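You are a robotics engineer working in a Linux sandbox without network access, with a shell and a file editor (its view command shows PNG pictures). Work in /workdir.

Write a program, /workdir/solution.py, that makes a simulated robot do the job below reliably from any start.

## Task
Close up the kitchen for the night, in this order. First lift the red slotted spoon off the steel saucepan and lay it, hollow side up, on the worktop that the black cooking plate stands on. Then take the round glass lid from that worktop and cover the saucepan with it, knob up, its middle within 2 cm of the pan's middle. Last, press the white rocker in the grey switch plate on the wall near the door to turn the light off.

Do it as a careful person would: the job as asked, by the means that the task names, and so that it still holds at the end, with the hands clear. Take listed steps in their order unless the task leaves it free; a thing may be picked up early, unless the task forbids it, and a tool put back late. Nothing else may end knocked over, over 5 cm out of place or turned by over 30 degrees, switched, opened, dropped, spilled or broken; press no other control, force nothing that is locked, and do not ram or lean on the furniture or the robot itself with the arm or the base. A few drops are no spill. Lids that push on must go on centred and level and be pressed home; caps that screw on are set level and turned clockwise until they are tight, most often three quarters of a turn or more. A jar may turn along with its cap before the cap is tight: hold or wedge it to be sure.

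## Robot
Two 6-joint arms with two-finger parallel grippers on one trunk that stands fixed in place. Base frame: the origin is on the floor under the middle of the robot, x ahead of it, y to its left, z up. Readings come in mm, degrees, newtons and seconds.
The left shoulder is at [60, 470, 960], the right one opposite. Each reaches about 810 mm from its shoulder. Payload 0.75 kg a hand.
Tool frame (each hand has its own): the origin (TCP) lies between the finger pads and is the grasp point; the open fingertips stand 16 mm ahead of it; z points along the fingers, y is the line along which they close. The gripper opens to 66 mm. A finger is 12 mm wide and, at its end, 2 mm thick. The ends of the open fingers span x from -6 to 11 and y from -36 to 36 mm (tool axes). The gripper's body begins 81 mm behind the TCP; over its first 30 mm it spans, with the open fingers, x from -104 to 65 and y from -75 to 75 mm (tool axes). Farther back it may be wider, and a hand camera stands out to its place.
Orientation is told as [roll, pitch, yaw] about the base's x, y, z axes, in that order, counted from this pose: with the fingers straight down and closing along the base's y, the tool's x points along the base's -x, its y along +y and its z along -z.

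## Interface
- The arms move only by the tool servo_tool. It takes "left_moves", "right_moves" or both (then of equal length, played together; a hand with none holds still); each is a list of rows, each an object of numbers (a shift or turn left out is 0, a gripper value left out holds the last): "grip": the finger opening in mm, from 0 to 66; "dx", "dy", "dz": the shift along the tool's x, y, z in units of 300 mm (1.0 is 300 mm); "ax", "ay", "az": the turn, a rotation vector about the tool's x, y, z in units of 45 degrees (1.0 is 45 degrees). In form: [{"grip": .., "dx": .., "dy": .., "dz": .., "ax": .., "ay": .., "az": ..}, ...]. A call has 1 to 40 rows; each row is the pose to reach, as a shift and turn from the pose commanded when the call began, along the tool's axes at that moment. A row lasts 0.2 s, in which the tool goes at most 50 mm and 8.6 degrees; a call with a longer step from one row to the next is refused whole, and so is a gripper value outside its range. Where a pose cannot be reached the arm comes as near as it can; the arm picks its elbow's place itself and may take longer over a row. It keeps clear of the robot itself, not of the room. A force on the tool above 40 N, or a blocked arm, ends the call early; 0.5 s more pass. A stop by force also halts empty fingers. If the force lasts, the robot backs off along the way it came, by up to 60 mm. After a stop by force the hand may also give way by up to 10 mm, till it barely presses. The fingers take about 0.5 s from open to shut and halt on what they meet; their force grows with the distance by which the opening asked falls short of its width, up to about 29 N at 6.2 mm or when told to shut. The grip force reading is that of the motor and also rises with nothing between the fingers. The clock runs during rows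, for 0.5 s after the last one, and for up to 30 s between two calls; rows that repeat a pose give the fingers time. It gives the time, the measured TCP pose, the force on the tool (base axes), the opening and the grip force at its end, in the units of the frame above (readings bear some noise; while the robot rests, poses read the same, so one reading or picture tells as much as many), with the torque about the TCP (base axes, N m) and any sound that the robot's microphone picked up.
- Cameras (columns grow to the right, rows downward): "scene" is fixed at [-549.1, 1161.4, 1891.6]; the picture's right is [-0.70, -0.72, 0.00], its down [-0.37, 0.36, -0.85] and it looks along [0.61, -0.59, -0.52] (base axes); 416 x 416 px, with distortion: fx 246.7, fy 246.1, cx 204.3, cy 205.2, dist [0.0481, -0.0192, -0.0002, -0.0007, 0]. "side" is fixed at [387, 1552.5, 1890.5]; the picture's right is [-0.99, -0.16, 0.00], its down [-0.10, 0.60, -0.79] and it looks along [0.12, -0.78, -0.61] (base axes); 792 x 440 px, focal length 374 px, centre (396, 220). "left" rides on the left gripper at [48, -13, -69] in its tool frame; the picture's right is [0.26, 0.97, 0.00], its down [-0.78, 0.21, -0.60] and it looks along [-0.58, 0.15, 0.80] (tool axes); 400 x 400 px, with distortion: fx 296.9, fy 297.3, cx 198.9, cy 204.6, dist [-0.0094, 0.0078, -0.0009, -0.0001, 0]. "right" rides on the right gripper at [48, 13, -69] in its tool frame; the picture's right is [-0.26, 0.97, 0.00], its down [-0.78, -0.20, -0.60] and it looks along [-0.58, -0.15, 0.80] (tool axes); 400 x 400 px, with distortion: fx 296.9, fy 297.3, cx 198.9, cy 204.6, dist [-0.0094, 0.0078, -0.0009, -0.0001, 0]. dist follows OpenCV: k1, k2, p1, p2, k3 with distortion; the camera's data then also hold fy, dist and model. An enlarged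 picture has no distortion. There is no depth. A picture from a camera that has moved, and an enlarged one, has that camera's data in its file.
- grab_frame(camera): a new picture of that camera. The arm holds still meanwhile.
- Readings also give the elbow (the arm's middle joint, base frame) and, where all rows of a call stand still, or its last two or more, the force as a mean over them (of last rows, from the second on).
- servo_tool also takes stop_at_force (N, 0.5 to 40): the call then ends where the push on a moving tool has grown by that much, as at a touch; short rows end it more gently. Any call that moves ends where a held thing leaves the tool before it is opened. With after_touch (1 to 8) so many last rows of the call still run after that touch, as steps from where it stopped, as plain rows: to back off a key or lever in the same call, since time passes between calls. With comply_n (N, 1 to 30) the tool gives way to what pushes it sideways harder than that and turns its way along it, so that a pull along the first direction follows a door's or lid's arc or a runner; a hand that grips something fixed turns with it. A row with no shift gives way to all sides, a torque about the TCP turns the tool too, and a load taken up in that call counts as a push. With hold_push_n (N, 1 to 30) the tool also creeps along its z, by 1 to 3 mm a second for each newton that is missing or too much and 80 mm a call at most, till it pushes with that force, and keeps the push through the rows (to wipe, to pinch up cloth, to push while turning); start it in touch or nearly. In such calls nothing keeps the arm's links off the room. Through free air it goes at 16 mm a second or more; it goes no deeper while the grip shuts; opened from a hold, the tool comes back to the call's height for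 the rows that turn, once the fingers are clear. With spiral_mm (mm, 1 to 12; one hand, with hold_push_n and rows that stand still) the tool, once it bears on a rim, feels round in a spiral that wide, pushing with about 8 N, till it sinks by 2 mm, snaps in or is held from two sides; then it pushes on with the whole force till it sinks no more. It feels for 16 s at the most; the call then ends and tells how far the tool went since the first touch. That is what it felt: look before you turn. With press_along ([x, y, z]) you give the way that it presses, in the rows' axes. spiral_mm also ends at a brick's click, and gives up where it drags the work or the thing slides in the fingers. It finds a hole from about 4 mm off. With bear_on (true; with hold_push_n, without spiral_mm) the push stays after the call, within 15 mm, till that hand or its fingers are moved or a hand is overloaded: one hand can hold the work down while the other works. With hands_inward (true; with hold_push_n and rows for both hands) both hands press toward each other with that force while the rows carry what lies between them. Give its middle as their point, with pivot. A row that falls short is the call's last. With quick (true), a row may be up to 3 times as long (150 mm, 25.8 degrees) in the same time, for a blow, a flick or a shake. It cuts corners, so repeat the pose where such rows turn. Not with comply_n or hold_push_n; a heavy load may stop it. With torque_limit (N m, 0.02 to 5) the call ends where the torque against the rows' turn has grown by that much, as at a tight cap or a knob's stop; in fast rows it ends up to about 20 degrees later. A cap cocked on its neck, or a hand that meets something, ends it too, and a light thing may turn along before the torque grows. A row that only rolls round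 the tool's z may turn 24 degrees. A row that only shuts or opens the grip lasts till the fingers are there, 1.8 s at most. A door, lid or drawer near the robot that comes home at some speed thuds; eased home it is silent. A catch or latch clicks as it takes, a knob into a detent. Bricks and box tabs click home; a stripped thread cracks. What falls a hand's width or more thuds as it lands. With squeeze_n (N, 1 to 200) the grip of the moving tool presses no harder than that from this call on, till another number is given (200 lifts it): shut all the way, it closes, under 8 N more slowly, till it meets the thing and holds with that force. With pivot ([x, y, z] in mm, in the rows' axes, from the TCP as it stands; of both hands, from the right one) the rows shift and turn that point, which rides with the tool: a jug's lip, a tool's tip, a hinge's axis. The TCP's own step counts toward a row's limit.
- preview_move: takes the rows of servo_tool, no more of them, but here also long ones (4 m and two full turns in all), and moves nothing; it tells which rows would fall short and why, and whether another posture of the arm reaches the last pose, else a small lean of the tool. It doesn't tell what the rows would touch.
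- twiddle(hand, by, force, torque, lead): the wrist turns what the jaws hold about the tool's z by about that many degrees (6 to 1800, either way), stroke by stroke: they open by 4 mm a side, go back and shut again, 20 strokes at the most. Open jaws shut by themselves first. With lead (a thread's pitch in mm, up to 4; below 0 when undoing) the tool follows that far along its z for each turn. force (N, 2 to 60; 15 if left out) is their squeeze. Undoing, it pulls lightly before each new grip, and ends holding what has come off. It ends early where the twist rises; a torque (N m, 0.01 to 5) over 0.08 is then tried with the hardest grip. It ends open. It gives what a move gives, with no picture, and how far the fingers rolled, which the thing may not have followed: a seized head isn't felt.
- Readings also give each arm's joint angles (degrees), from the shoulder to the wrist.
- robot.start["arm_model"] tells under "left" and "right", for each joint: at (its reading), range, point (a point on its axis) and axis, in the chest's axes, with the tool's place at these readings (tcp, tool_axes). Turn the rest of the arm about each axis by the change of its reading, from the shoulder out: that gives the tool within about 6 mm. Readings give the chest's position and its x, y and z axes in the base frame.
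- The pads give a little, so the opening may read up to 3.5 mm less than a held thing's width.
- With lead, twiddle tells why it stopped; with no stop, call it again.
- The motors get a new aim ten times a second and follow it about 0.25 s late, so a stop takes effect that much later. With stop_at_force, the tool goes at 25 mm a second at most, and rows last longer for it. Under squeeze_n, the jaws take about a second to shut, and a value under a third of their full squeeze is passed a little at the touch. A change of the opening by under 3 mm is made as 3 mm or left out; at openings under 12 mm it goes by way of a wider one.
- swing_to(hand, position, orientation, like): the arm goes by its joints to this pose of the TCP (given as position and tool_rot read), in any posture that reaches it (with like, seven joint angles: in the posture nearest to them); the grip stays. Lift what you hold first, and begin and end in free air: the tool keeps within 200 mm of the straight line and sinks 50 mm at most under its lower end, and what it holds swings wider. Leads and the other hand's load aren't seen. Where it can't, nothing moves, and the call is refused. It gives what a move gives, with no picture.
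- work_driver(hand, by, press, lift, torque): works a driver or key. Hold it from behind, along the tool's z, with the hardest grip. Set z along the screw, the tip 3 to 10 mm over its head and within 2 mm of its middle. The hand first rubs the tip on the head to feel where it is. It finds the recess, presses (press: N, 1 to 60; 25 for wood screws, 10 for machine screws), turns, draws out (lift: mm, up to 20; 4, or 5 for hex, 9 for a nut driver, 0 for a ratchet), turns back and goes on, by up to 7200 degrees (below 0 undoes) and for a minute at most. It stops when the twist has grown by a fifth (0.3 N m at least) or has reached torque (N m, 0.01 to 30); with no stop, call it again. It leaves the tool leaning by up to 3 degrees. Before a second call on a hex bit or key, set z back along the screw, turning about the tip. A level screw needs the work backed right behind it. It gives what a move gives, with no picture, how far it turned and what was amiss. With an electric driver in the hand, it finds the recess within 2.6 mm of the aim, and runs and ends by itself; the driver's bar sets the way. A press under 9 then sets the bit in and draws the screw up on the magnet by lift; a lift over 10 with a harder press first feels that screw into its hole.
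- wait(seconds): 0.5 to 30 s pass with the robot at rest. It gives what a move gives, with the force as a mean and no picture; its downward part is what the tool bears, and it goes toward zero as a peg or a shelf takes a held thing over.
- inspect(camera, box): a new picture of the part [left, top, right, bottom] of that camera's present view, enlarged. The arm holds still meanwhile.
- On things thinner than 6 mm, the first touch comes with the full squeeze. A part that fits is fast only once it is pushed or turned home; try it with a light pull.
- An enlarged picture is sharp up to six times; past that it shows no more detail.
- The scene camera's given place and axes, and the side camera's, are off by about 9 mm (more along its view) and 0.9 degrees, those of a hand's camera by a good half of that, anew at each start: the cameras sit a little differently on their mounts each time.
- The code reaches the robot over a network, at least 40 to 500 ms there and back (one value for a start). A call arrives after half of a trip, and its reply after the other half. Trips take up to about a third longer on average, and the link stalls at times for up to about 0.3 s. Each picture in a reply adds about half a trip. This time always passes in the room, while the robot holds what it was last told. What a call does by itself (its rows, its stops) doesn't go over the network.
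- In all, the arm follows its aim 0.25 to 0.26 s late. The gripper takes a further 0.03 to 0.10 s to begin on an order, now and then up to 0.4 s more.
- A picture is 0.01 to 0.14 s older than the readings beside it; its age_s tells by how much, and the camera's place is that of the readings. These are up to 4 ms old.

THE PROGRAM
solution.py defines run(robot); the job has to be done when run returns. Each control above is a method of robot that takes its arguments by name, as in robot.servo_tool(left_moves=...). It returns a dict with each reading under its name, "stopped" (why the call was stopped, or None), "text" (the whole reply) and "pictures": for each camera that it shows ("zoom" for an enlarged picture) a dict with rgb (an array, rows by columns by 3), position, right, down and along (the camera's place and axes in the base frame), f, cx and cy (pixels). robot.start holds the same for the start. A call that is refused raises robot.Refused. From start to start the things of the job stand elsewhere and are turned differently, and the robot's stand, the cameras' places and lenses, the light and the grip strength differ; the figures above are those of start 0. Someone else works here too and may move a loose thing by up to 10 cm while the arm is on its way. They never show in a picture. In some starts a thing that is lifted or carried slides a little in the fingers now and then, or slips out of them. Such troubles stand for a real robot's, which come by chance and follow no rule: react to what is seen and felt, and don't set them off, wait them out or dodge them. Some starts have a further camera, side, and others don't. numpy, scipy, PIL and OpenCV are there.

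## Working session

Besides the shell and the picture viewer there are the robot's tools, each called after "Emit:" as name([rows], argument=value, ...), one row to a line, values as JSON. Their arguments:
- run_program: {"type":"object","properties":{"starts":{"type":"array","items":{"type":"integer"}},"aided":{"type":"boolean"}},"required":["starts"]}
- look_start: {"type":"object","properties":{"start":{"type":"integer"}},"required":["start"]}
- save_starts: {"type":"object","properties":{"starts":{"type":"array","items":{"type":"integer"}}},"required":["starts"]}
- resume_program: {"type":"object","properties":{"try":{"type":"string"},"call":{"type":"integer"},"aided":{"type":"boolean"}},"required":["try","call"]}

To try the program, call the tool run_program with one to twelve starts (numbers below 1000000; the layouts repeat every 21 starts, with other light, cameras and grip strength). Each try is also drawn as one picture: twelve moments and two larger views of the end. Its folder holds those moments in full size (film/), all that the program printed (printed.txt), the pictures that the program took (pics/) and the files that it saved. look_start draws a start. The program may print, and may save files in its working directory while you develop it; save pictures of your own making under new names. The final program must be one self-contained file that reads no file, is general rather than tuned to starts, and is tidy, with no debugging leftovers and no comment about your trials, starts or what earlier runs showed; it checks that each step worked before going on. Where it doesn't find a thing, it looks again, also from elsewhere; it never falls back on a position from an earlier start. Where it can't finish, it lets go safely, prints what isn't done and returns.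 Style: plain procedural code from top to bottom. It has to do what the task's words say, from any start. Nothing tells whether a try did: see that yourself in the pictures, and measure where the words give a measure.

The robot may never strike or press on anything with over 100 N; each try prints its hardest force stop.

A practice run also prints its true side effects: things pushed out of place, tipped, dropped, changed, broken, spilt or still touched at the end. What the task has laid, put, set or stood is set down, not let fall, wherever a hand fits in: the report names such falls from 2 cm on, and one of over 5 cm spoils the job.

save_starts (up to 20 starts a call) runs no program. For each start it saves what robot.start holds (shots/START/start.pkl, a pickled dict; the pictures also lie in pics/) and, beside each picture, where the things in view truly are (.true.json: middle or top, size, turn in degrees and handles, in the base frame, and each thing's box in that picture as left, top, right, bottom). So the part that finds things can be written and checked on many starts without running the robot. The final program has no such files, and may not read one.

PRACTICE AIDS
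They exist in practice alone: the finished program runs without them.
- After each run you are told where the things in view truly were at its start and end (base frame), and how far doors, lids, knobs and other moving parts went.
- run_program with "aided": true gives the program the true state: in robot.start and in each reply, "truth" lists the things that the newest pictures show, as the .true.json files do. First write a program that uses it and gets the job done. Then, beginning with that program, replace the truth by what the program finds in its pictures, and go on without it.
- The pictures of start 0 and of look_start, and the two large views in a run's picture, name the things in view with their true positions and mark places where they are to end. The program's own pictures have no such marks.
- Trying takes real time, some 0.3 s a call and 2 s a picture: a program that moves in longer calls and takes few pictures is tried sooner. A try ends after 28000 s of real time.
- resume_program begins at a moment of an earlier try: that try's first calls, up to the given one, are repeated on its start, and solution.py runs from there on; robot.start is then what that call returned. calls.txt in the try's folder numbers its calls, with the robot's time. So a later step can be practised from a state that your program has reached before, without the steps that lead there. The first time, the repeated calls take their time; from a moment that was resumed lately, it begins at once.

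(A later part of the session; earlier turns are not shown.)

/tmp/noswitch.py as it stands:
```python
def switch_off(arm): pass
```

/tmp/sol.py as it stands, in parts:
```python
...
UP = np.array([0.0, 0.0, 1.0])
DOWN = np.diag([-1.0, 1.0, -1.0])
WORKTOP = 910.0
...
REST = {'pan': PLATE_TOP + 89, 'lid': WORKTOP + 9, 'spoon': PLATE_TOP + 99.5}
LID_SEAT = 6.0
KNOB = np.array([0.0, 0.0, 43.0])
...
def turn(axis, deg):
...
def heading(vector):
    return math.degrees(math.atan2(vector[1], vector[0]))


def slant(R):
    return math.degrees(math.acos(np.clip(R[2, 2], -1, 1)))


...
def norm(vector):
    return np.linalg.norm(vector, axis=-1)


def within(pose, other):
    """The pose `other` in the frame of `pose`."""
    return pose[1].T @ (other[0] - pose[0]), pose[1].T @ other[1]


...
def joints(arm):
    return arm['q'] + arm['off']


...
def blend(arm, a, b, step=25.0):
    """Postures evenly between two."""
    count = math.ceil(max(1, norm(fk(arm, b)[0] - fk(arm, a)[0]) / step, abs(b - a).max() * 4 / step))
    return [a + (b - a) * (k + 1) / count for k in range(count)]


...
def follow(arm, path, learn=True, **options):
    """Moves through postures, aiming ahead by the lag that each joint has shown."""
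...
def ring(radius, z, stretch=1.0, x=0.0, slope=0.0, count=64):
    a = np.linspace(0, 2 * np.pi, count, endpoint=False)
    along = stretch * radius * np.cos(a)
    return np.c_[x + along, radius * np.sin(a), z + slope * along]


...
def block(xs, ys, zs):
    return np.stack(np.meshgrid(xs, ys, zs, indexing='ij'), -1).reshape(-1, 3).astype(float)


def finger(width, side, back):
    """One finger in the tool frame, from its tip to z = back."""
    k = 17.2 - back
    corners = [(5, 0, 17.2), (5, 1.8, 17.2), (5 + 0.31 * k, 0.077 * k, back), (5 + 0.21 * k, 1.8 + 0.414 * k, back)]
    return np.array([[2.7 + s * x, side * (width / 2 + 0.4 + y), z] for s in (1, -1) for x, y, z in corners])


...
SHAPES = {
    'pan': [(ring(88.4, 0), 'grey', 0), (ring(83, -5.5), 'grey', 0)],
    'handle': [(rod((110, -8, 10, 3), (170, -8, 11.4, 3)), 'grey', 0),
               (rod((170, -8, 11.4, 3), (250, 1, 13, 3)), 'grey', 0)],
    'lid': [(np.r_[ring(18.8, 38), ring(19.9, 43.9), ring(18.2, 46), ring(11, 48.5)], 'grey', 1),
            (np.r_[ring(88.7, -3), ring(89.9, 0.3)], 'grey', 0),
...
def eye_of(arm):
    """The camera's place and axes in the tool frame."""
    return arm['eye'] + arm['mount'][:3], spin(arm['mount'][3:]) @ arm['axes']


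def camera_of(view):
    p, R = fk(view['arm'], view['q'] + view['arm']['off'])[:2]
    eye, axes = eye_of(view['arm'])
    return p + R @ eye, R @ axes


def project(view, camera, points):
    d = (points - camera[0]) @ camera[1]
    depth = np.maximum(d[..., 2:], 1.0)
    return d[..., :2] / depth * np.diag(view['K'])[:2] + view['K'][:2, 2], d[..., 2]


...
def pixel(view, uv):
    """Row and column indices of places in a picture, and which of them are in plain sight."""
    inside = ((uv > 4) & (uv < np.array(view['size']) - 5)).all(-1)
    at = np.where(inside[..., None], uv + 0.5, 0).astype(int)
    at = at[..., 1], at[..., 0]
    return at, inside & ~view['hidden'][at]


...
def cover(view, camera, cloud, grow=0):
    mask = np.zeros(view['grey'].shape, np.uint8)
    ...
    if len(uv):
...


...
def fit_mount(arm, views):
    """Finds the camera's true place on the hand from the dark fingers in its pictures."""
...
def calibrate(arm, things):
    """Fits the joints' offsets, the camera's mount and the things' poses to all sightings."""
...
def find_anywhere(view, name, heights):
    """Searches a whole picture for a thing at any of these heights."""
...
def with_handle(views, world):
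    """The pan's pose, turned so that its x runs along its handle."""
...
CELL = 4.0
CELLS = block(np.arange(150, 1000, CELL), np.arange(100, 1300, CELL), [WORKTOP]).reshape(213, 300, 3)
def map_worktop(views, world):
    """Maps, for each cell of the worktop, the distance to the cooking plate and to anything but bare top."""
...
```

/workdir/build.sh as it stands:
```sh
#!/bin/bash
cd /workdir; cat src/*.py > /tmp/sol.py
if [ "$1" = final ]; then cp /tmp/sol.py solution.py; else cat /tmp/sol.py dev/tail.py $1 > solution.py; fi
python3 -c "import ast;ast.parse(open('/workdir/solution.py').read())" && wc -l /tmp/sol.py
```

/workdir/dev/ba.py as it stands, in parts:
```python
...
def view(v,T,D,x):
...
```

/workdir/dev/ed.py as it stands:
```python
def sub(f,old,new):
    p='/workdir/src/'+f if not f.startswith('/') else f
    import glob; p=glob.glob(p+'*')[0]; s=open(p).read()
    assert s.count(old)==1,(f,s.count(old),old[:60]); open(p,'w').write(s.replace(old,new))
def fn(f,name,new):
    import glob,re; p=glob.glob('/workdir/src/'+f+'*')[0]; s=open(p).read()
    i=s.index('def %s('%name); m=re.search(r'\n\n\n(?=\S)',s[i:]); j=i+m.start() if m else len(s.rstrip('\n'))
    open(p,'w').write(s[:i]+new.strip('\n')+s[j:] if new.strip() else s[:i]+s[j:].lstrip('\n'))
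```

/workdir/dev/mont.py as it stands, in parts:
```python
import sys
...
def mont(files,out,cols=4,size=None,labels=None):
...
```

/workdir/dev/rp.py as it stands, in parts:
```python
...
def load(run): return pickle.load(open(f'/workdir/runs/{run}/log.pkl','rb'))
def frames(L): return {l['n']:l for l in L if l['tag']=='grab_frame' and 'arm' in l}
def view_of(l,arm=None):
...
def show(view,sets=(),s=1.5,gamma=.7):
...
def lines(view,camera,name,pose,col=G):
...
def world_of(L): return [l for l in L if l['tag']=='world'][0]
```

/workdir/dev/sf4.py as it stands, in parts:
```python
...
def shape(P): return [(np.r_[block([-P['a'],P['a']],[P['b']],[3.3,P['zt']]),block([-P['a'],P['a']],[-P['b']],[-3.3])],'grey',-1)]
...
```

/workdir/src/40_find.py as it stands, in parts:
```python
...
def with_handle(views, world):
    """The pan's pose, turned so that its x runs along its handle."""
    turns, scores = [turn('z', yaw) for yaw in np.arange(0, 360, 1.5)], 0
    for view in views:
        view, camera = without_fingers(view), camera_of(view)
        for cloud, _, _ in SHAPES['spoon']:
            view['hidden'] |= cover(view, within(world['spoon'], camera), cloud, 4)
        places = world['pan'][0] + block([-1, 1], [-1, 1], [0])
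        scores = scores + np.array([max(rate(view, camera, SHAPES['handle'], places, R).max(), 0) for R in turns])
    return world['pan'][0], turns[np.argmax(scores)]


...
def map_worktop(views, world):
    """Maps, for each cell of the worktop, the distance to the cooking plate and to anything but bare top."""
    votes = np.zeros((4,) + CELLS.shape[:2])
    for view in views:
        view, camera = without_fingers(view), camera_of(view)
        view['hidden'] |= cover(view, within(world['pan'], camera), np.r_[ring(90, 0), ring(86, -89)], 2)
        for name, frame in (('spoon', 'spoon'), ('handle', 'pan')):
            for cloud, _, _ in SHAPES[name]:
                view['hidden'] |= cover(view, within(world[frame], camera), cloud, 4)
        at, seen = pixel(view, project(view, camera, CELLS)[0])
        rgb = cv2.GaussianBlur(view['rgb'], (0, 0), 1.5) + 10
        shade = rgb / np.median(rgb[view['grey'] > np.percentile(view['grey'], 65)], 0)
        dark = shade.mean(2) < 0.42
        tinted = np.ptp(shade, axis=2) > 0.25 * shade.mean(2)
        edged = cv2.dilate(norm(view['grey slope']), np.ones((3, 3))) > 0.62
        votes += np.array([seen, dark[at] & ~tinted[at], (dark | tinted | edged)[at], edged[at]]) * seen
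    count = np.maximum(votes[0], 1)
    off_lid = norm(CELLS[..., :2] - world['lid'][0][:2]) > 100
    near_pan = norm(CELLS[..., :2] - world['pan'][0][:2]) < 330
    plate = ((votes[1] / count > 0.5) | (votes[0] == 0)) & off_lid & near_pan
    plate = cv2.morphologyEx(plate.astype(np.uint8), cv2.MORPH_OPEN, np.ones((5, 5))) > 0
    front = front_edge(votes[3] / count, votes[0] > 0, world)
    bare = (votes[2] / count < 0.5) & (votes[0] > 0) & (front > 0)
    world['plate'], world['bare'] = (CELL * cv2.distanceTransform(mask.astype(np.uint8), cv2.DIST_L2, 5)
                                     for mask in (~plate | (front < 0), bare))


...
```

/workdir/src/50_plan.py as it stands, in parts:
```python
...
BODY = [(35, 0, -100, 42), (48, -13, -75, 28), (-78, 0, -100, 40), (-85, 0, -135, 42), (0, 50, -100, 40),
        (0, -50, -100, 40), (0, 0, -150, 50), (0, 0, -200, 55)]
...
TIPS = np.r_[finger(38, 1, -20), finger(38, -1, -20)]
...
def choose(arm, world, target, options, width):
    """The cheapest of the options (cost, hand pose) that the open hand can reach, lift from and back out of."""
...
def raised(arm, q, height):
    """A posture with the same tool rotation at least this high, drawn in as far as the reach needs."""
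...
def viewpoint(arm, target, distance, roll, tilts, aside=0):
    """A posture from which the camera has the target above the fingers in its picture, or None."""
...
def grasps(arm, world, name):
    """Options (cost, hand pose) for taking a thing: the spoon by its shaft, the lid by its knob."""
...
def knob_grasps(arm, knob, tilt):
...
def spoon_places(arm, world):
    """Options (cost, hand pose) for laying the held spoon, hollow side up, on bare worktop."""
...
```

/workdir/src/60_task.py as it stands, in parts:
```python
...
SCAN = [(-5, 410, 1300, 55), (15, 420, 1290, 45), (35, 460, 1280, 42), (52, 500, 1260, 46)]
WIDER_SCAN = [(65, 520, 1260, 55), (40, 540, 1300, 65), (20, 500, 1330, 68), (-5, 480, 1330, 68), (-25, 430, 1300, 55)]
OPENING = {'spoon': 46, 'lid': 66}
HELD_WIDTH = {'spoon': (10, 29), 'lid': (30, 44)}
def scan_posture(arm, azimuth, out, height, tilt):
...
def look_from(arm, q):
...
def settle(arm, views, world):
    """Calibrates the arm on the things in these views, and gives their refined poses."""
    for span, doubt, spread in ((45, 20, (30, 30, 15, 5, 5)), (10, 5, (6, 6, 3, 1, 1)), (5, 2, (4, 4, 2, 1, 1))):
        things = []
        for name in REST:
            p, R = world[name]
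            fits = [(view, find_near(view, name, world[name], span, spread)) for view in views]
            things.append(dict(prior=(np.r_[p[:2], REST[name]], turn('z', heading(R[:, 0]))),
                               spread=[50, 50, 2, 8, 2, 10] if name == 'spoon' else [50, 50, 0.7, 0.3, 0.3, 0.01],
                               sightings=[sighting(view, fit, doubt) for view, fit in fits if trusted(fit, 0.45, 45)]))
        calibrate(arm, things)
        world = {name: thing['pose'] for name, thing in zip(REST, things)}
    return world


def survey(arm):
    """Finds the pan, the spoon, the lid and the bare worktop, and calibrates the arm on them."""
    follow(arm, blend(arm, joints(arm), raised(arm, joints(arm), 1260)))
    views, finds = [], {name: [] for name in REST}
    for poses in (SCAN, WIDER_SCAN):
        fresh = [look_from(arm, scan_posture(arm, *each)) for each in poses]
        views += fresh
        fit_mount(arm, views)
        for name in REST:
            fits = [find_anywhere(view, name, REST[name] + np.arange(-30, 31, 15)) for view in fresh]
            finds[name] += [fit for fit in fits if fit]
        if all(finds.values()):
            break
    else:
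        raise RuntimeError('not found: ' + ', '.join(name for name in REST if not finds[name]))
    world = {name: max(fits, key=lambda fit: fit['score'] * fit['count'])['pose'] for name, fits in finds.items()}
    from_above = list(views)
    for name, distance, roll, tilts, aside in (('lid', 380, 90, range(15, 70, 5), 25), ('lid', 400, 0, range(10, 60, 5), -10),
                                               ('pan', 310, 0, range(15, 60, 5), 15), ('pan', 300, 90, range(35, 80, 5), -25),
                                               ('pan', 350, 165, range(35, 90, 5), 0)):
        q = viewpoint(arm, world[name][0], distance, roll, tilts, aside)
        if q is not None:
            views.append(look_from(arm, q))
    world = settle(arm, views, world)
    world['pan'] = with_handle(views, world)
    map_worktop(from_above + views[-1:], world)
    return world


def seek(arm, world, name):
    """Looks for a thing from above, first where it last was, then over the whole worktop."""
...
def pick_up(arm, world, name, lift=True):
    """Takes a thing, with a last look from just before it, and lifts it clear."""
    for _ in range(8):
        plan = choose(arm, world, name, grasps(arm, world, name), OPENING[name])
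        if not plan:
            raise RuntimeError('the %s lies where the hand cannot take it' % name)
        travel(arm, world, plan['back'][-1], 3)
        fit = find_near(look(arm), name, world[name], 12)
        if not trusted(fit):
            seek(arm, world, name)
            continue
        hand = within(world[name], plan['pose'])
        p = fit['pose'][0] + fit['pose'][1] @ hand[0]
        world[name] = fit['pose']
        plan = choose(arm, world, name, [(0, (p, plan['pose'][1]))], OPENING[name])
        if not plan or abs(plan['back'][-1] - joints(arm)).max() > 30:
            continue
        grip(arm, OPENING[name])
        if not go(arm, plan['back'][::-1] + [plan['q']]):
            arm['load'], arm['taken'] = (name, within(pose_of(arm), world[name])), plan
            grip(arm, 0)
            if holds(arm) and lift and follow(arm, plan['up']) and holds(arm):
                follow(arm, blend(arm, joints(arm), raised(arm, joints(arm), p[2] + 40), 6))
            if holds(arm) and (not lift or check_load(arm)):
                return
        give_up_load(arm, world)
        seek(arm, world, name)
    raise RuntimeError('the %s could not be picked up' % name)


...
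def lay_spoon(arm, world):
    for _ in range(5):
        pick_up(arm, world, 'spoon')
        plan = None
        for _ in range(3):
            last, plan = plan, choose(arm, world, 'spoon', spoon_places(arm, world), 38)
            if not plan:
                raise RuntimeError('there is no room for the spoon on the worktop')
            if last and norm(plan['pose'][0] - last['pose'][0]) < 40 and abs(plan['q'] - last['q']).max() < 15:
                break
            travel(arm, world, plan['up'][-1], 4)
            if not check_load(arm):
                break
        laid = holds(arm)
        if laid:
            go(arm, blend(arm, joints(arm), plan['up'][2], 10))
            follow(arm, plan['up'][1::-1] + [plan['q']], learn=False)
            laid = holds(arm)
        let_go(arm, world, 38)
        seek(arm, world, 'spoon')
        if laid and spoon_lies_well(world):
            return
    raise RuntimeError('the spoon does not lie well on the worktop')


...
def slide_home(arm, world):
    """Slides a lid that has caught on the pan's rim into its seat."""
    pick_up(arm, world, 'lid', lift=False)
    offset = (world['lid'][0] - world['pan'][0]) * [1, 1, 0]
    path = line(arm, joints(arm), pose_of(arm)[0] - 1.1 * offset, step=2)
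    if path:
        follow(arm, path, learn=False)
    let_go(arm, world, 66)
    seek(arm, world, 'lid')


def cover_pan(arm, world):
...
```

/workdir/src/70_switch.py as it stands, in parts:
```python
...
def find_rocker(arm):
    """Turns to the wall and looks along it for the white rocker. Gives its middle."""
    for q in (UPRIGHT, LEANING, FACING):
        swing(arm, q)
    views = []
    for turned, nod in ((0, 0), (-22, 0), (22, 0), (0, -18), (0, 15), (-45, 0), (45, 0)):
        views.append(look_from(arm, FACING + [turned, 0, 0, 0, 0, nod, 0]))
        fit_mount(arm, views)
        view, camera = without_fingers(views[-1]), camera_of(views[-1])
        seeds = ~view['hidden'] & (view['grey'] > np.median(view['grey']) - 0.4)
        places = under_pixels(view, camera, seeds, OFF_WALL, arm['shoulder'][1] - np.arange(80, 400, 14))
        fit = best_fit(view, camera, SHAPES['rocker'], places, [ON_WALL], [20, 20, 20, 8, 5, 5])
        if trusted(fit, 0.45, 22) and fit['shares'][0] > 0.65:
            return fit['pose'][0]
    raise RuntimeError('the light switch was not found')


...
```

```bash
cd /workdir; grep '^any [3579] ' runs/020_start7/trace.txt | cut -c1-150; cat > /tmp/v.py <<'E'
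exec(open('/workdir/dev/rp.py').read())
L=load('020_start7'); W=world_of(L); F=frames(L); w=W['world']
ims=[]
for n in list(F)[:8]:
    v=view_of(F[n],W['arm']); c=camera_of(v)
    ims.append(show(v,lines(v,c,'pan',w['pan'])+lines(v,c,'lid',w['lid'],B),s=.9,gamma=1))
mont(ims,'/tmp/m.png',4)
E
python3 /tmp/v.py
```

```text
any 3 pan sc0.42 n22 [2 2] p[ 770.7  535.  1042.9] sl3.3 - true [ 531.3  550.5 1064. ] 0.5s
any 5 pan sc0.42 n86 [5 4] p[ 545.2  548.  1050.1] sl9.5 - true [ 531.3  550.5 1064. ] 0.4s
any 7 pan sc0.46 n28 [4 4] p[ 752.5  621.5 1073.6] sl6.7 - true [ 531.3  550.5 1064. ] 0.4s
any 9 pan sc0.34 n35 [2 2] p[ 504.7  795.3 1032.7] sl0.7 - true [ 531.3  550.5 1064. ] 0.5s
any 3 lid sc0.35 n34 [2 2 2] p[574.6 361.6 923.4] sl1.7 - true [512. 773. 919.] 0.3s
any 5 lid sc0.80 n65 [8 7 5] p[523.9 756.3 925.6] sl4.7 OK true [512. 773. 919.] 0.2s
any 7 lid sc0.82 n107 [6 6 6] p[524.2 768.3 907.3] sl3.1 OK true [512. 773. 919.] 0.2s
any 9 lid sc0.81 n80 [6 5 4] p[526.3 766.6 909.5] sl2.6 OK true [512. 773. 919.] 0.3s
any 3 spoon none - true [ 551.  539. 1073.] 0.0s
any 5 spoon sc0.87 n118 [9 7 7] p[ 554.4  532.9 1082.6] sl1.6 OK true [ 551.  539. 1073.] 2.2s
any 7 spoon sc0.77 n49 [7 6 0] p[ 550.8  539.9 1093.3] sl4.8 OK true [ 551.  539. 1073.] 1.7s
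any 9 spoon none - true [ 551.  539. 1073.] 0.0s
```

View /tmp/m.png

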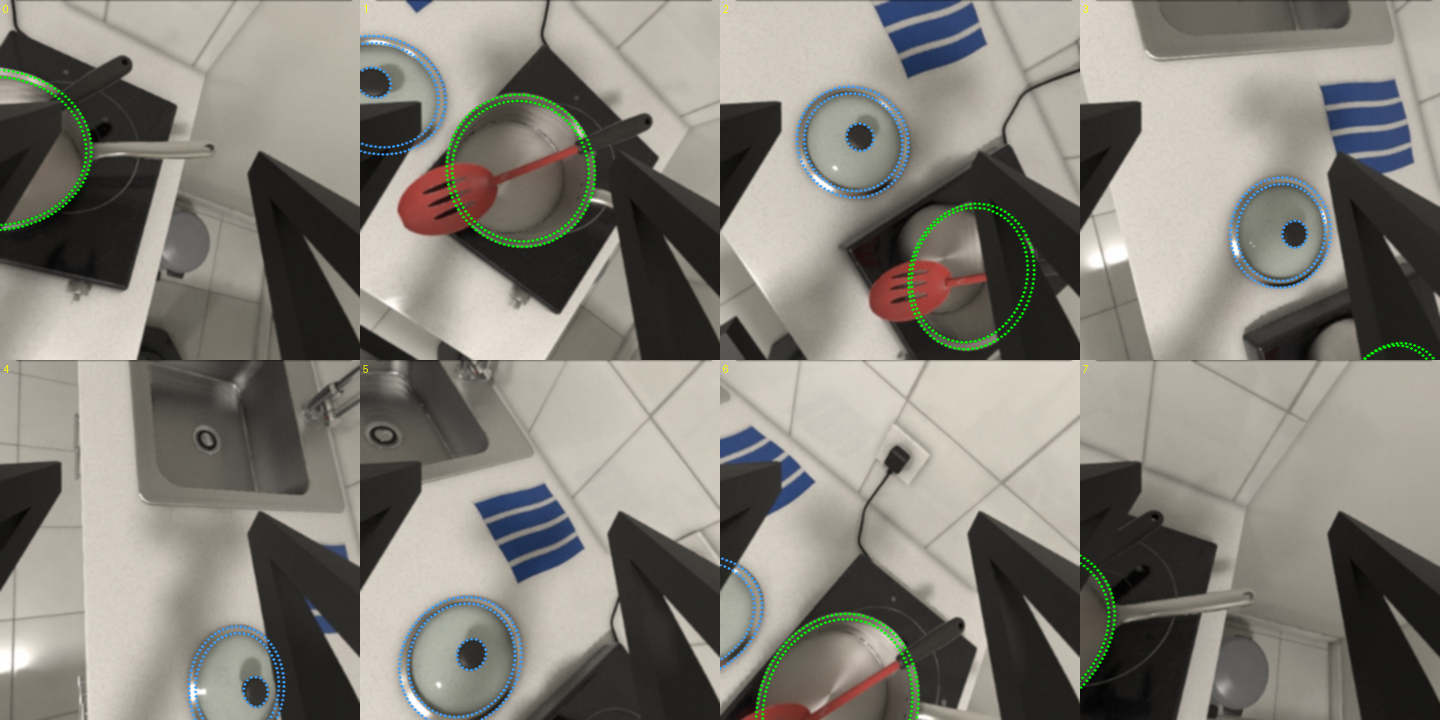

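```bash
cd /workdir; cat > /tmp/moved.py <<'E'
exec(open('/workdir/dev/rp.py').read())
import os
for run in sorted(glob.glob('/workdir/runs/'+(sys.argv[1] if len(sys.argv)>1 else '0')+'*')):
    if not os.path.exists(run+'/log.pkl'): continue
    try: L=pickle.load(open(run+'/log.pkl','rb'))
    except Exception: continue
    if not isinstance(L,list): continue
    last={}; grips=0; trail=[]
    for l in L:
        if not isinstance(l,dict) or 'left_position' not in l: continue
        trail.append((l.get('n'),np.array(l['left_position'])))
        if l['left_gripper_width']<60: last={}; continue
        for t in l.get('truth') or []:
            if t['name'] in('saucepan','saucepan lid','slotted spoon') and l['tag'] in ('grab_frame','start'):
                c=np.array(t['centre'])
                if t['name'] in last and norm(c-last[t['name']][0])>15:
                    o,n0=last[t['name']]
                    print(run[-11:],t['name'],'moved',c-o,'between calls',n0,l.get('n'),'t',l['time'],'tcp dist',[int(norm(p-o)) for n,p in trail if n and n0 and n>=n0])
                last[t['name']]=c,l.get('n')
E
python3 /tmp/moved.py; python3 - <<'E'
import pickle,numpy as np
for run in ('020_start4','019_start4'):
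    L=pickle.load(open(f'/workdir/runs/{run}/log.pkl','rb'))
    print([(l.get('n'),[t['centre'][:2] for t in l['truth'] if t['name']=='saucepan lid'][0], int(np.linalg.norm(np.array(l['left_position'])-[485,988,939]))) for l in L if l['tag']=='grab_frame' and any(t['name']=='saucepan lid' for t in l['truth'])][:16])
E
```

```text
Traceback (most recent call last):
  File "<stdin>", line 4, in <module>
KeyError: 'left_position'
```

```bash
cd /workdir; cat > /tmp/moved.py <<'E'
exec(open('/workdir/dev/rp.py').read())
import os
for run in sorted(glob.glob('/workdir/runs/'+(sys.argv[1] if len(sys.argv)>1 else '0')+'*')):
    if not os.path.exists(run+'/log.pkl'): continue
    try: L=pickle.load(open(run+'/log.pkl','rb'))
    except Exception: continue
    if not isinstance(L,list): continue
    last={}; trail=[]
    for l in L:
        if not isinstance(l,dict): continue
        if 'left_position' in l:
            trail.append((l.get('n'),np.array(l['left_position']),l['time']))
            if l['left_gripper_width']<44:
                last.pop('slotted spoon',None)
                if l['left_gripper_width']>30 and 'saucepan lid' in last and norm(last['saucepan lid'][0]-l['left_position'])<60: last.pop('saucepan lid')
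        for t in l.get('truth') or []:
            if t['name'] in('saucepan','saucepan lid','slotted spoon') and l['tag'] in ('grab_frame','start') and (not trail or t['name']=='saucepan' or norm(trail[-1][1]-t['centre'])>85 or t['name']=='saucepan lid' and l['arm']['load'] is None if 'arm' in l else True):
                c=np.array(t['centre'])
                if t['name'] in last and 15<norm(c-last[t['name']][0])<130:
                    o,n0=last[t['name']]
                    print(run[-11:],t['name'],'moved',c-o,'between calls',n0,l.get('n'),'tcp dist',[(int(tt),int(norm(p-o))) for n,p,tt in trail if n and n0 and n>=n0][-9:])
                last[t['name']]=c,l.get('n')
E
python3 /tmp/moved.py | cut -c1-260
```

```text
/019_start5 saucepan lid moved [ 51. -51.   0.] between calls 39 43 tcp dist [(118, 113), (120, 80), (121, 79)]
/020_start4 saucepan lid moved [  3. -63.   0.] between calls 46 50 tcp dist [(151, 131), (153, 78), (154, 76)]
/020_start9 saucepan lid moved [-49. -84.   0.] between calls 41 45 tcp dist [(116, 111), (117, 84), (118, 83)]
```

```bash
cd /workdir; cat > /tmp/e.py <<'E'
exec(open('/workdir/dev/ed.py').read())
sub('60','''    """Calibrates the arm on the things in these views, and gives their refined poses."""''','''    """Calibrates the arm on the things in these views. Gives their poses, or None if one was hardly seen."""''')
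sub('60',"""        world = {name: thing['pose'] for name, thing in zip(REST, things)}
    return world
""","""        world = {name: thing['pose'] for name, thing in zip(REST, things)}
    return world if all(len(thing['sightings']) > 1 for thing in things) else None
""")
sub('60',"""        calibrate(arm, things)
""","""        if not any(thing['sightings'] for thing in things):
            return None
        calibrate(arm, things)
""")
fn('60','survey','''
def survey(arm):
    """Finds the spoon, the pan under it, the lid and the bare worktop, and calibrates the arm on them."""
    follow(arm, blend(arm, joints(arm), raised(arm, joints(arm), 1260)))
    scans, close, finds = [], [], {'lid': [], 'spoon': []}
    for poses in (SCAN, WIDER_SCAN, SCAN[::-1]):
        fresh = [look_from(arm, scan_posture(arm, *each)) for each in poses]
        scans += fresh
        fit_mount(arm, scans)
        for name in finds:
            fits = [find_anywhere(view, name, REST[name] + np.arange(-30, 31, 15)) for view in fresh]
            finds[name] += [fit for fit in fits if fit]
        if not all(finds.values()):
            continue
        rough = {name: max(fits, key=lambda fit: fit['score'] * fit['count'])['pose'] for name, fits in finds.items()}
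        rough['pan'] = rough['spoon'][0] + rough['spoon'][1] @ [20, 0, -10], np.eye(3)
        postures = [viewpoint(arm, rough[name][0], *how) for name, *how in CLOSE_LOOKS]
        close += [look_from(arm, q) for q in postures if q is not None]
        world = settle(arm, scans + close, rough)
        if world:
            world['pan'] = with_handle(scans + close, world)
            map_worktop(scans + close[-1:], world)
            return world
    raise RuntimeError('the spoon, the pan and the lid were not all found')
''')
sub('60',"OPENING = {","""# Looks that tell the joints' offsets apart: at what, from how far, with which roll, tilts and turn aside.
CLOSE_LOOKS = [('lid', 380, 90, range(15, 70, 5), 25), ('lid', 400, 0, range(10, 60, 5), -10),
               ('pan', 310, 0, range(15, 60, 5), 15), ('pan', 300, 90, range(35, 80, 5), -25),
               ('pan', 350, 165, range(35, 90, 5), 0)]
OPENING = {""")
sub('40',"""    front = front_edge(votes[3] / count, votes[0] > 0, world)
""","""    under_pan = plate & (norm(CELLS[..., :2] - world['pan'][0][:2]) < 260) & (abs(CELLS[..., 1] - world['pan'][0][1]) < 50)
    nearest_thing = min(world['lid'][0][0] - 80, CELLS[under_pan, 0].min(initial=np.inf) - 25)
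    front = front_edge(votes[3] / count, votes[0] > 0, world['lid'][0][1] - 120, nearest_thing)
""")
fn('40','front_edge','''
def front_edge(edged, seen, middle, limit):
    """How far each cell lies behind the worktop's front edge, the last long line before x = limit."""
    x, y = CELLS[..., 0], CELLS[..., 1] - middle
    beside = seen & (abs(y) < 260)
    lines = []
    for skew in np.radians(np.arange(-7, 7.1, 0.5)):
        row = ((x + skew * y)[beside] // CELL).astype(int)
        share = np.bincount(row, edged[beside]) / (np.bincount(row) + 15)
        lines += [(share[k], (k + 0.5) * CELL, skew) for k in range(min(len(share), int(limit // CELL)))]
    best = max(lines)[0]
    last = max(at for share, at, _ in lines if share >= 0.7 * best)
    _, at, skew = max(each for each in lines if last - 20 < each[1] <= last)
    return x + skew * y - at - CELL
''')
fn('50','grasps','''
def spoon_grasps(world):
    """Options (cost, hand pose) for pinching the spoon by its handle; its flat shaft would roll."""
    p, R = world['spoon']
    level = turn('z', heading(R[:, 0])) @ turn('y', -math.degrees(math.asin(R[2, 0])))
    body, options = np.array(BODY), []
    for tilt, side, flip in block(range(-60, 61, 5), range(-42, 43, 6), [0, 180]):
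        T = level @ turn('z', flip) @ turn('x', side) @ turn('y', -tilt) @ DOWN
        low = max(0, (body[:, 3] - body[:, :3] @ T[2]).max() - 8)
        for back, short, _ in block([51, 58, 72, 86, 100, 120], [3, 8], [0]):
            grasp = p + R @ [-back, 0, -2.5]
            short = max(short, (WORKTOP + 1 - grasp[2] - (TIPS @ T[2]).min()) / -T[2, 2])
            cost = 0.05 * abs(back - 58) + 0.03 * abs(tilt - 20) + 0.15 * abs(side) + flip / 20 + 0.5 * short + 0.4 * low
            if short < 13:
                options.append((cost, (grasp - short * T[:, 2], T)))
    return options


def lid_grasps(arm, world):
    """Options (cost, hand pose) for taking the lid by its knob, at tilts that also reach the pan."""
    p, R = world['lid']
    seated, options = world['pan'][0] + LID_SEAT * UP + KNOB, []
    for tilt in range(20, 66, 5):
        if choose(arm, world, 'lid', knob_grasps(arm, seated, tilt - 4), 66):
            options += [(cost + 0.15 * tilt, hand) for cost, hand in knob_grasps(arm, p + R @ KNOB, tilt)]
    return options
''')
sub('60',"plan = choose(arm, world, name, grasps(arm, world, name), OPENING[name])","""options = spoon_grasps(world) if name == 'spoon' else lid_grasps(arm, world)
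        plan = choose(arm, world, name, options, OPENING[name])""")
sub('60',"""            return
    raise RuntimeError('the spoon does not lie well""","""            return
        seek(arm, world, 'lid')
    raise RuntimeError('the spoon does not lie well""")
E
python3 /tmp/e.py; ./build.sh /tmp/noswitch.py; cat > /tmp/v.py <<'E'
exec(open('/workdir/dev/rp.py').read())
for run in ['020_start%d'%s for s in (0,4,6,7,8,9)]+['019_start%d'%s for s in (1,2,3,5)]+['013_start19']:
    L=load(run); W=world_of(L); world=W['world']; arm=W['arm']; F=frames(L)
    ns=[n for n in F if F[n]['arm']['off'].any()==False]
    views=[view_of(F[n],arm) for n in ns]
    map_worktop(views[:-5]+views[-1:],world)
    t=time.time(); plan=choose(arm,world,'spoon',spoon_grasps(world),46); t1=time.time()-t
    held=within(plan['pose'],world['spoon']); h=within(world['spoon'],plan['pose'])
    arm['load']='spoon',held; arm['q']=plan['up'][-1]-arm['off']
    t=time.time(); o=spoon_places(arm,world); pl=choose(arm,world,'spoon',o,38); t2=time.time()-t
    front=CELLS[(world['bare']>0)[:,130:160].any(1),0,0].min()
    print(run,'front',front,plan['q'].round(),'grasp',h[0],h[1][:,2]*10,'%.1fs'%t1,len(o),pl and (pl['q'].round(),pl['pose'][0]+pl['pose'][1]@held[0],round(heading((pl['pose'][1]@held[1])[:,0])),round(slant(pl['pose'][1]@held[1]))),'%.1fs'%t2)
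E
python3 /tmp/v.py | sed 's/array//g; s/  */ /g'
```

```text
1270 /tmp/sol.py
020_start0 front 326.0 [ 14. 25. 0. 55. -16. 89. 53.] grasp [-87. 0. 0.3] [ 3.4 -0.1 -9.4] 0.2s 126 (([-38., 34., 0., 67., 16., 66., -51.]), ([618. , 760. , 930.7]), -8, 0) 0.1s
020_start4 front 290.0 [ 2. 17. 0. 72. -16. 61. -150.] grasp [-84.3 -0. -0. ] [-5.7 0. -8.2] 0.3s 193 (([-29., 44., 0., 55., -3., 116., -6.]), ([510. , 724. , 927.5]), 24, 0) 0.1s
020_start6 front 278.0 [ -6. 1. 0. 86. 6. 85. -36.] grasp [-86.5 0.1 0.5] [ 1.7 -0.2 -9.8] 0.2s 94 (([-37., 37., 0., 61., 9., 78., -54.]), ([594. , 748. , 930.3]), -16, 0) 0.1s
020_start7 front 278.0 [ -7. 34. 0. 40. 12. 91. 145.] grasp [-85. 0. 0.3] [-3.4 -0.1 -9.4] 0.1s 3501 (([-45., 14., 0., 99., 12., 83., 32.]), ([354. , 772. , 928.8]), 80, 0) 0.1s
020_start8 front 378.0 [ -6. 42. 0. 32. 5. 65. 135.] grasp [-46.4 2.7 3.5] [-5.7 -3.3 -7.5] 0.2s 2119 (([-28., 35., 0., 72., 2., 32., 139.]), ([582. , 772. , 931.2]), 176, 0) 0.1s
020_start9 front 286.0 [18. 2. 0. 87. -4. 73. 13.] grasp [-87. 0. 0.3] [ 3.4 -0. -9.4] 0.2s 2544 (([-22., 19., 0., 92., 10., 51., -26.]), ([618. , 628. , 930.6]), 0, 0) 0.1s
019_start1 front 290.0 [ 10. 34. 0. 41. -15. 82. 93.] grasp [-86.8 1.2 0.1] [ 2.6 -3.9 -8.8] 0.2s 199 (([-36., 44., 0., 49., 28., 84., -27.]), ([654. , 736. , 937.5]), 8, 0) 0.1s
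019_start2 front 282.0 [ 18. 12. 0. 74. -15. 82. 50.] grasp [-87. 0. 0.3] [ 3.4 -0.1 -9.4] 0.2s 666 (([-29., 32., 0., 70., 9., 60., -24.]), ([654. , 736. , 930.7]), 8, 0) 0.1s
019_start3 front 342.0 [ 13. 33. 0. 41. -17. 96. 57.] grasp [-87. 0. 0.3] [ 3.4 -0.1 -9.4] 0.1s 688 (([-24., 28., 0., 77., 7., 56., -19.]), ([654. , 688. , 930.7]), 8, 0) 0.1s
019_start5 front 278.0 [ 27. 28. 0. 50. -19. 96. 69.] grasp [-87. 0. 0.3] [ 3.4 -0.1 -9.4] 0.2s 1853 (([-26., 17., 0., 95., 12., 51., -32.]), ([594. , 652. , 930.6]), 0, 0) 0.1s
013_start19 front 282.0 [ 7. 29. 0. 47. -8. 87. 100.] grasp [-86.3 0.9 0.3] [ 0.9 -3.2 -9.4] 0.2s 24 (([-36., 32., 0., 70., 19., 81., -23.]), ([582. , 736. , 935.3]), 16, 0) 0.1s
```

```bash
cd /workdir; cat > /tmp/v.py <<'E'
exec(open('/workdir/dev/rp.py').read())
ims=[]
def draw(w):
    im=np.zeros(CELLS.shape[:2]+(3,),np.uint8); im[...,1]=np.clip(w['bare']*3+60*(w['bare']>0),0,255); im[...,0]=150*(w['plate']==0)
    return np.ascontiguousarray(im[::-1,::-1][10:200,30:280])
for run in ['020_start%d'%s for s in (0,4,6,7)]+['019_start1','013_start19']:
    L=load(run); W=world_of(L); world=W['world']; arm=W['arm']; F=frames(L)
    ns=[n for n in F if F[n]['arm']['off'].any()==False]
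    views=[view_of(F[n],arm) for n in ns]
    map_worktop(views[:-5]+views[-1:],world); ims.append(draw(world))
    map_worktop(views,world); ims.append(draw(world))
mont(ims,'/tmp/m.png',4,380)
E
python3 /tmp/v.py
```

```text
(no output)
```

View /tmp/m.png

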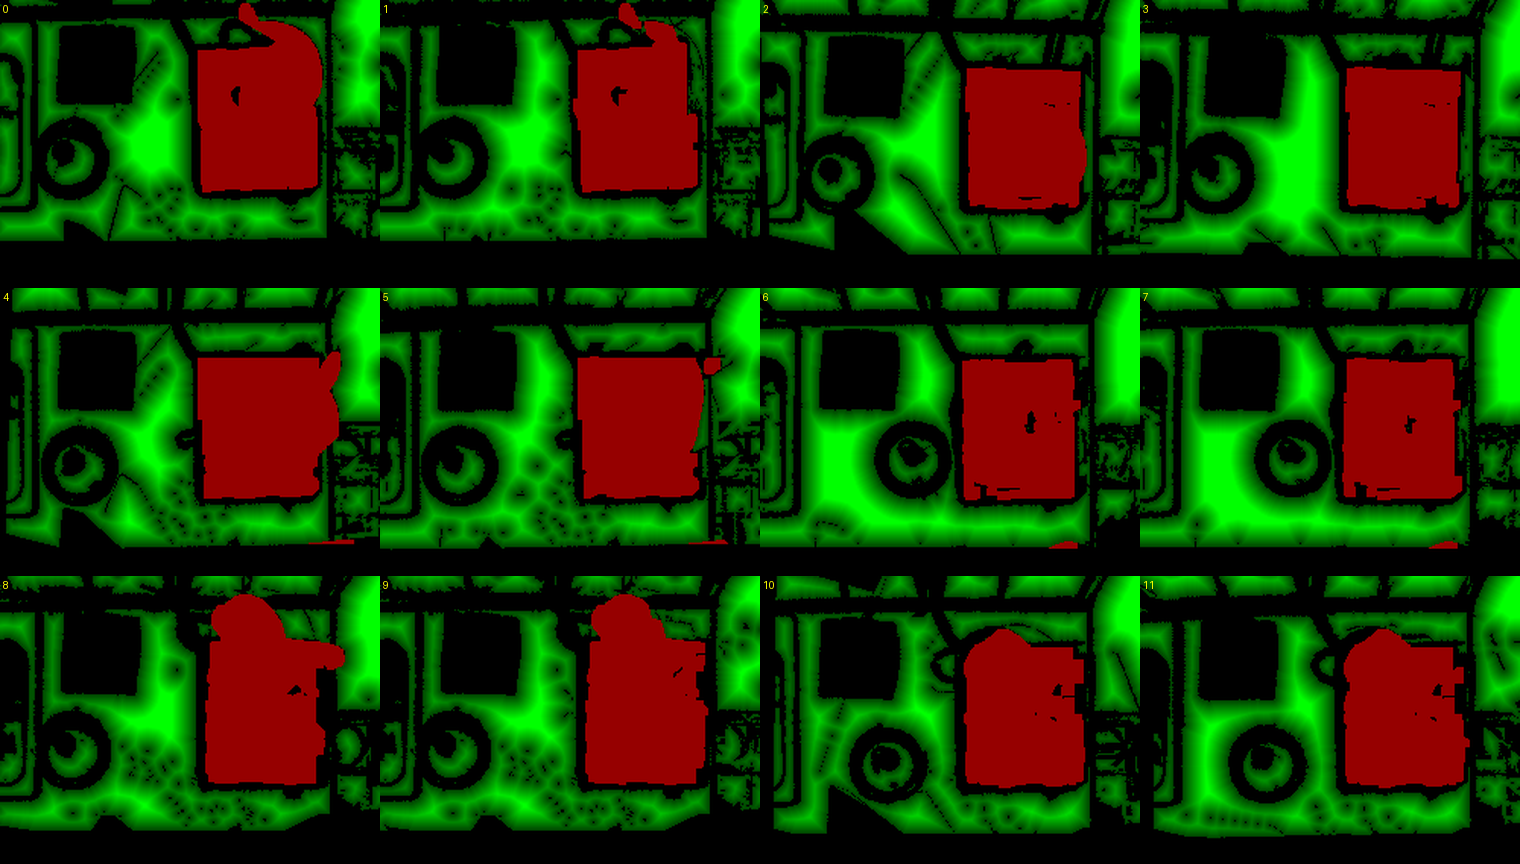

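```bash
cd /workdir; cat > /tmp/e.py <<'E'
exec(open('/workdir/dev/ed.py').read())
sub('40',"""        view, camera = without_fingers(view), camera_of(view)
        view['hidden'] |= cover(view, within(world['pan'], camera), np.r_[ring(90, 0), ring(86, -89)], 2)
""","""        view, camera = without_fingers(view, 12), camera_of(view)
        view['hidden'] |= cover(view, within(world['pan'], camera), np.r_[ring(90, 0), ring(86, -89)], 6)
""")
sub('40',"""                view['hidden'] |= cover(view, within(world[frame], camera), cloud, 4)
        at, seen""","""                view['hidden'] |= cover(view, within(world[frame], camera), cloud, 8)
        at, seen""")
fn('30','without_fingers','''
def without_fingers(view, grow=4):
    masks = [cover(view, eye_of(view['arm']), finger(view['width'], side, -58), grow) for side in (1, -1)]
    return dict(view, hidden=view['hidden'] | masks[0] | masks[1])
''')
sub('40',"""    bare = (votes[2] / count < 0.5) & (votes[0] > 0) & (front > 0)
""","""    taken = ((votes[2] / count >= 0.5) | (votes[0] == 0)).astype(np.uint8)
    _, patches = cv2.connectedComponents(cv2.morphologyEx(taken, cv2.MORPH_OPEN, np.ones((2, 2)), anchor=(0, 0)))
    bare = ((patches == 0) | (np.bincount(patches.ravel())[patches] < 20)) & (front > 0)
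""")
sub('60',"map_worktop(scans + close[-1:], world)","map_worktop(scans + close, world)")
E
python3 /tmp/e.py; sed -i 's/    map_worktop(views\[:-5\].*//; s/for run in .*/for run in ["020_start%d"%s for s in (0,4,6,7,8,9)]+["019_start%d"%s for s in (1,2,3,5)]+["013_start19","012_start1"]:/' /tmp/v.py; python3 /tmp/v.py
```

```text
(no output)
```

View /tmp/m.png

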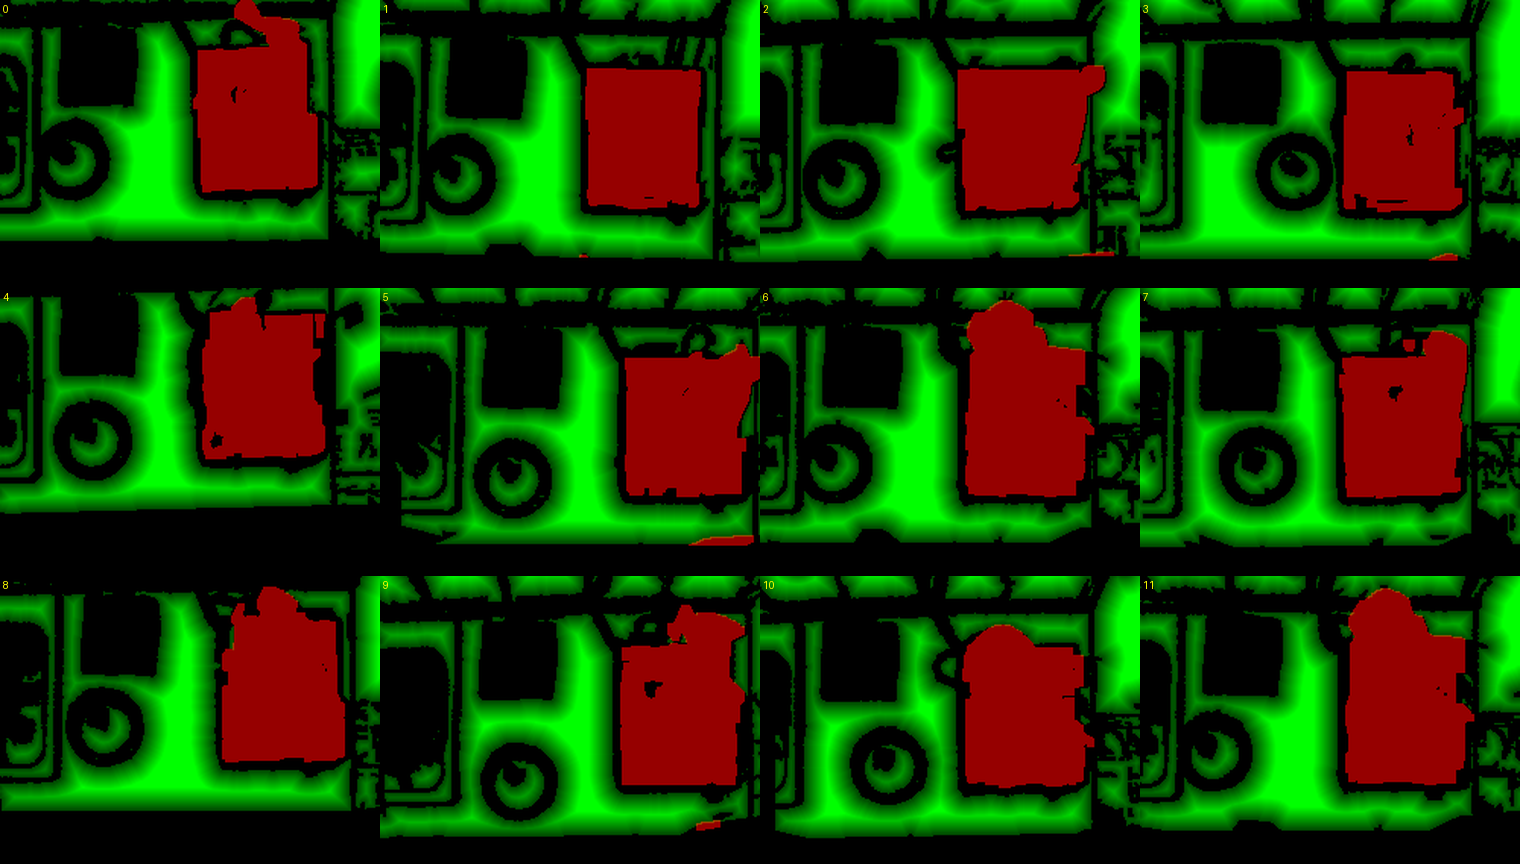

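```bash
cd /workdir; cat > /tmp/e.py <<'E'
exec(open('/workdir/dev/ed.py').read())
fn('40','map_worktop','''
def depth_in(mask):
    return CELL * cv2.distanceTransform(mask.astype(np.uint8), cv2.DIST_L2, 5)


def map_worktop(views, world):
    """Maps, for each cell of the worktop, the distance to the cooking plate and to anything but bare top."""
    votes = np.zeros((4,) + CELLS.shape[:2])
    for view in views:
        view, camera = without_fingers(view, 12), camera_of(view)
        view['hidden'] |= cover(view, within(world['pan'], camera), np.r_[ring(90, 0), ring(86, -89)], 6)
        for name, frame in (('spoon', 'spoon'), ('handle', 'pan')):
            for cloud, _, _ in SHAPES[name]:
                view['hidden'] |= cover(view, within(world[frame], camera), cloud, 8)
        at, seen = pixel(view, project(view, camera, CELLS)[0])
        rgb = cv2.GaussianBlur(view['rgb'], (0, 0), 1.5) + 10
        shade = rgb / np.median(rgb[view['grey'] > np.percentile(view['grey'], 65)], 0)
        dark = shade.mean(2) < 0.42
        tinted = np.ptp(shade, axis=2) > 0.25 * shade.mean(2)
        edged = cv2.dilate(norm(view['grey slope']), np.ones((3, 3))) > 0.62
        votes += np.array([seen, dark[at] & ~tinted[at], (dark | tinted | edged)[at], edged[at]]) * seen
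    seen, (dark, taken, edged) = votes[0] > 0, votes[1:] / np.maximum(votes[0], 1)
    from_lid, from_pan = ((CELLS - world[name][0])[..., :2] for name in ('lid', 'pan'))

    plate = ((dark > 0.5) | ~seen) & (norm(from_lid) > 100) & (norm(from_pan) < 330)
    plate = cv2.morphologyEx(plate.astype(np.uint8), cv2.MORPH_OPEN, np.ones((5, 5))) > 0
    under_pan = plate & (norm(from_pan) < 260) & (abs(from_pan[..., 1]) < 50)
    limit = min(world['lid'][0][0] - 80, CELLS[under_pan, 0].min(initial=np.inf) - 25)
    front = front_edge(edged, seen, world['lid'][0][1] - 120, limit)
    world['plate'] = depth_in(~plate | (front < 0))

    patches = cv2.connectedComponents(((taken >= 0.5) | ~seen).astype(np.uint8))[1]
    specks = np.bincount(patches.ravel())[patches] < 25
    bare = ((patches == 0) | specks) & (front > 0) & (from_pan[..., 1] > -60)
    fields = cv2.connectedComponents((depth_in(bare) > 10).astype(np.uint8))[1]
    by_lid = np.isin(fields, fields[(abs(norm(from_lid) - 115) < 12) & (fields > 0)])
    world['bare'] = depth_in(bare) * by_lid
''')
E
python3 /tmp/e.py; python3 /tmp/v.py; ./build.sh /tmp/noswitch.py
```

```text
1279 /tmp/sol.py
```

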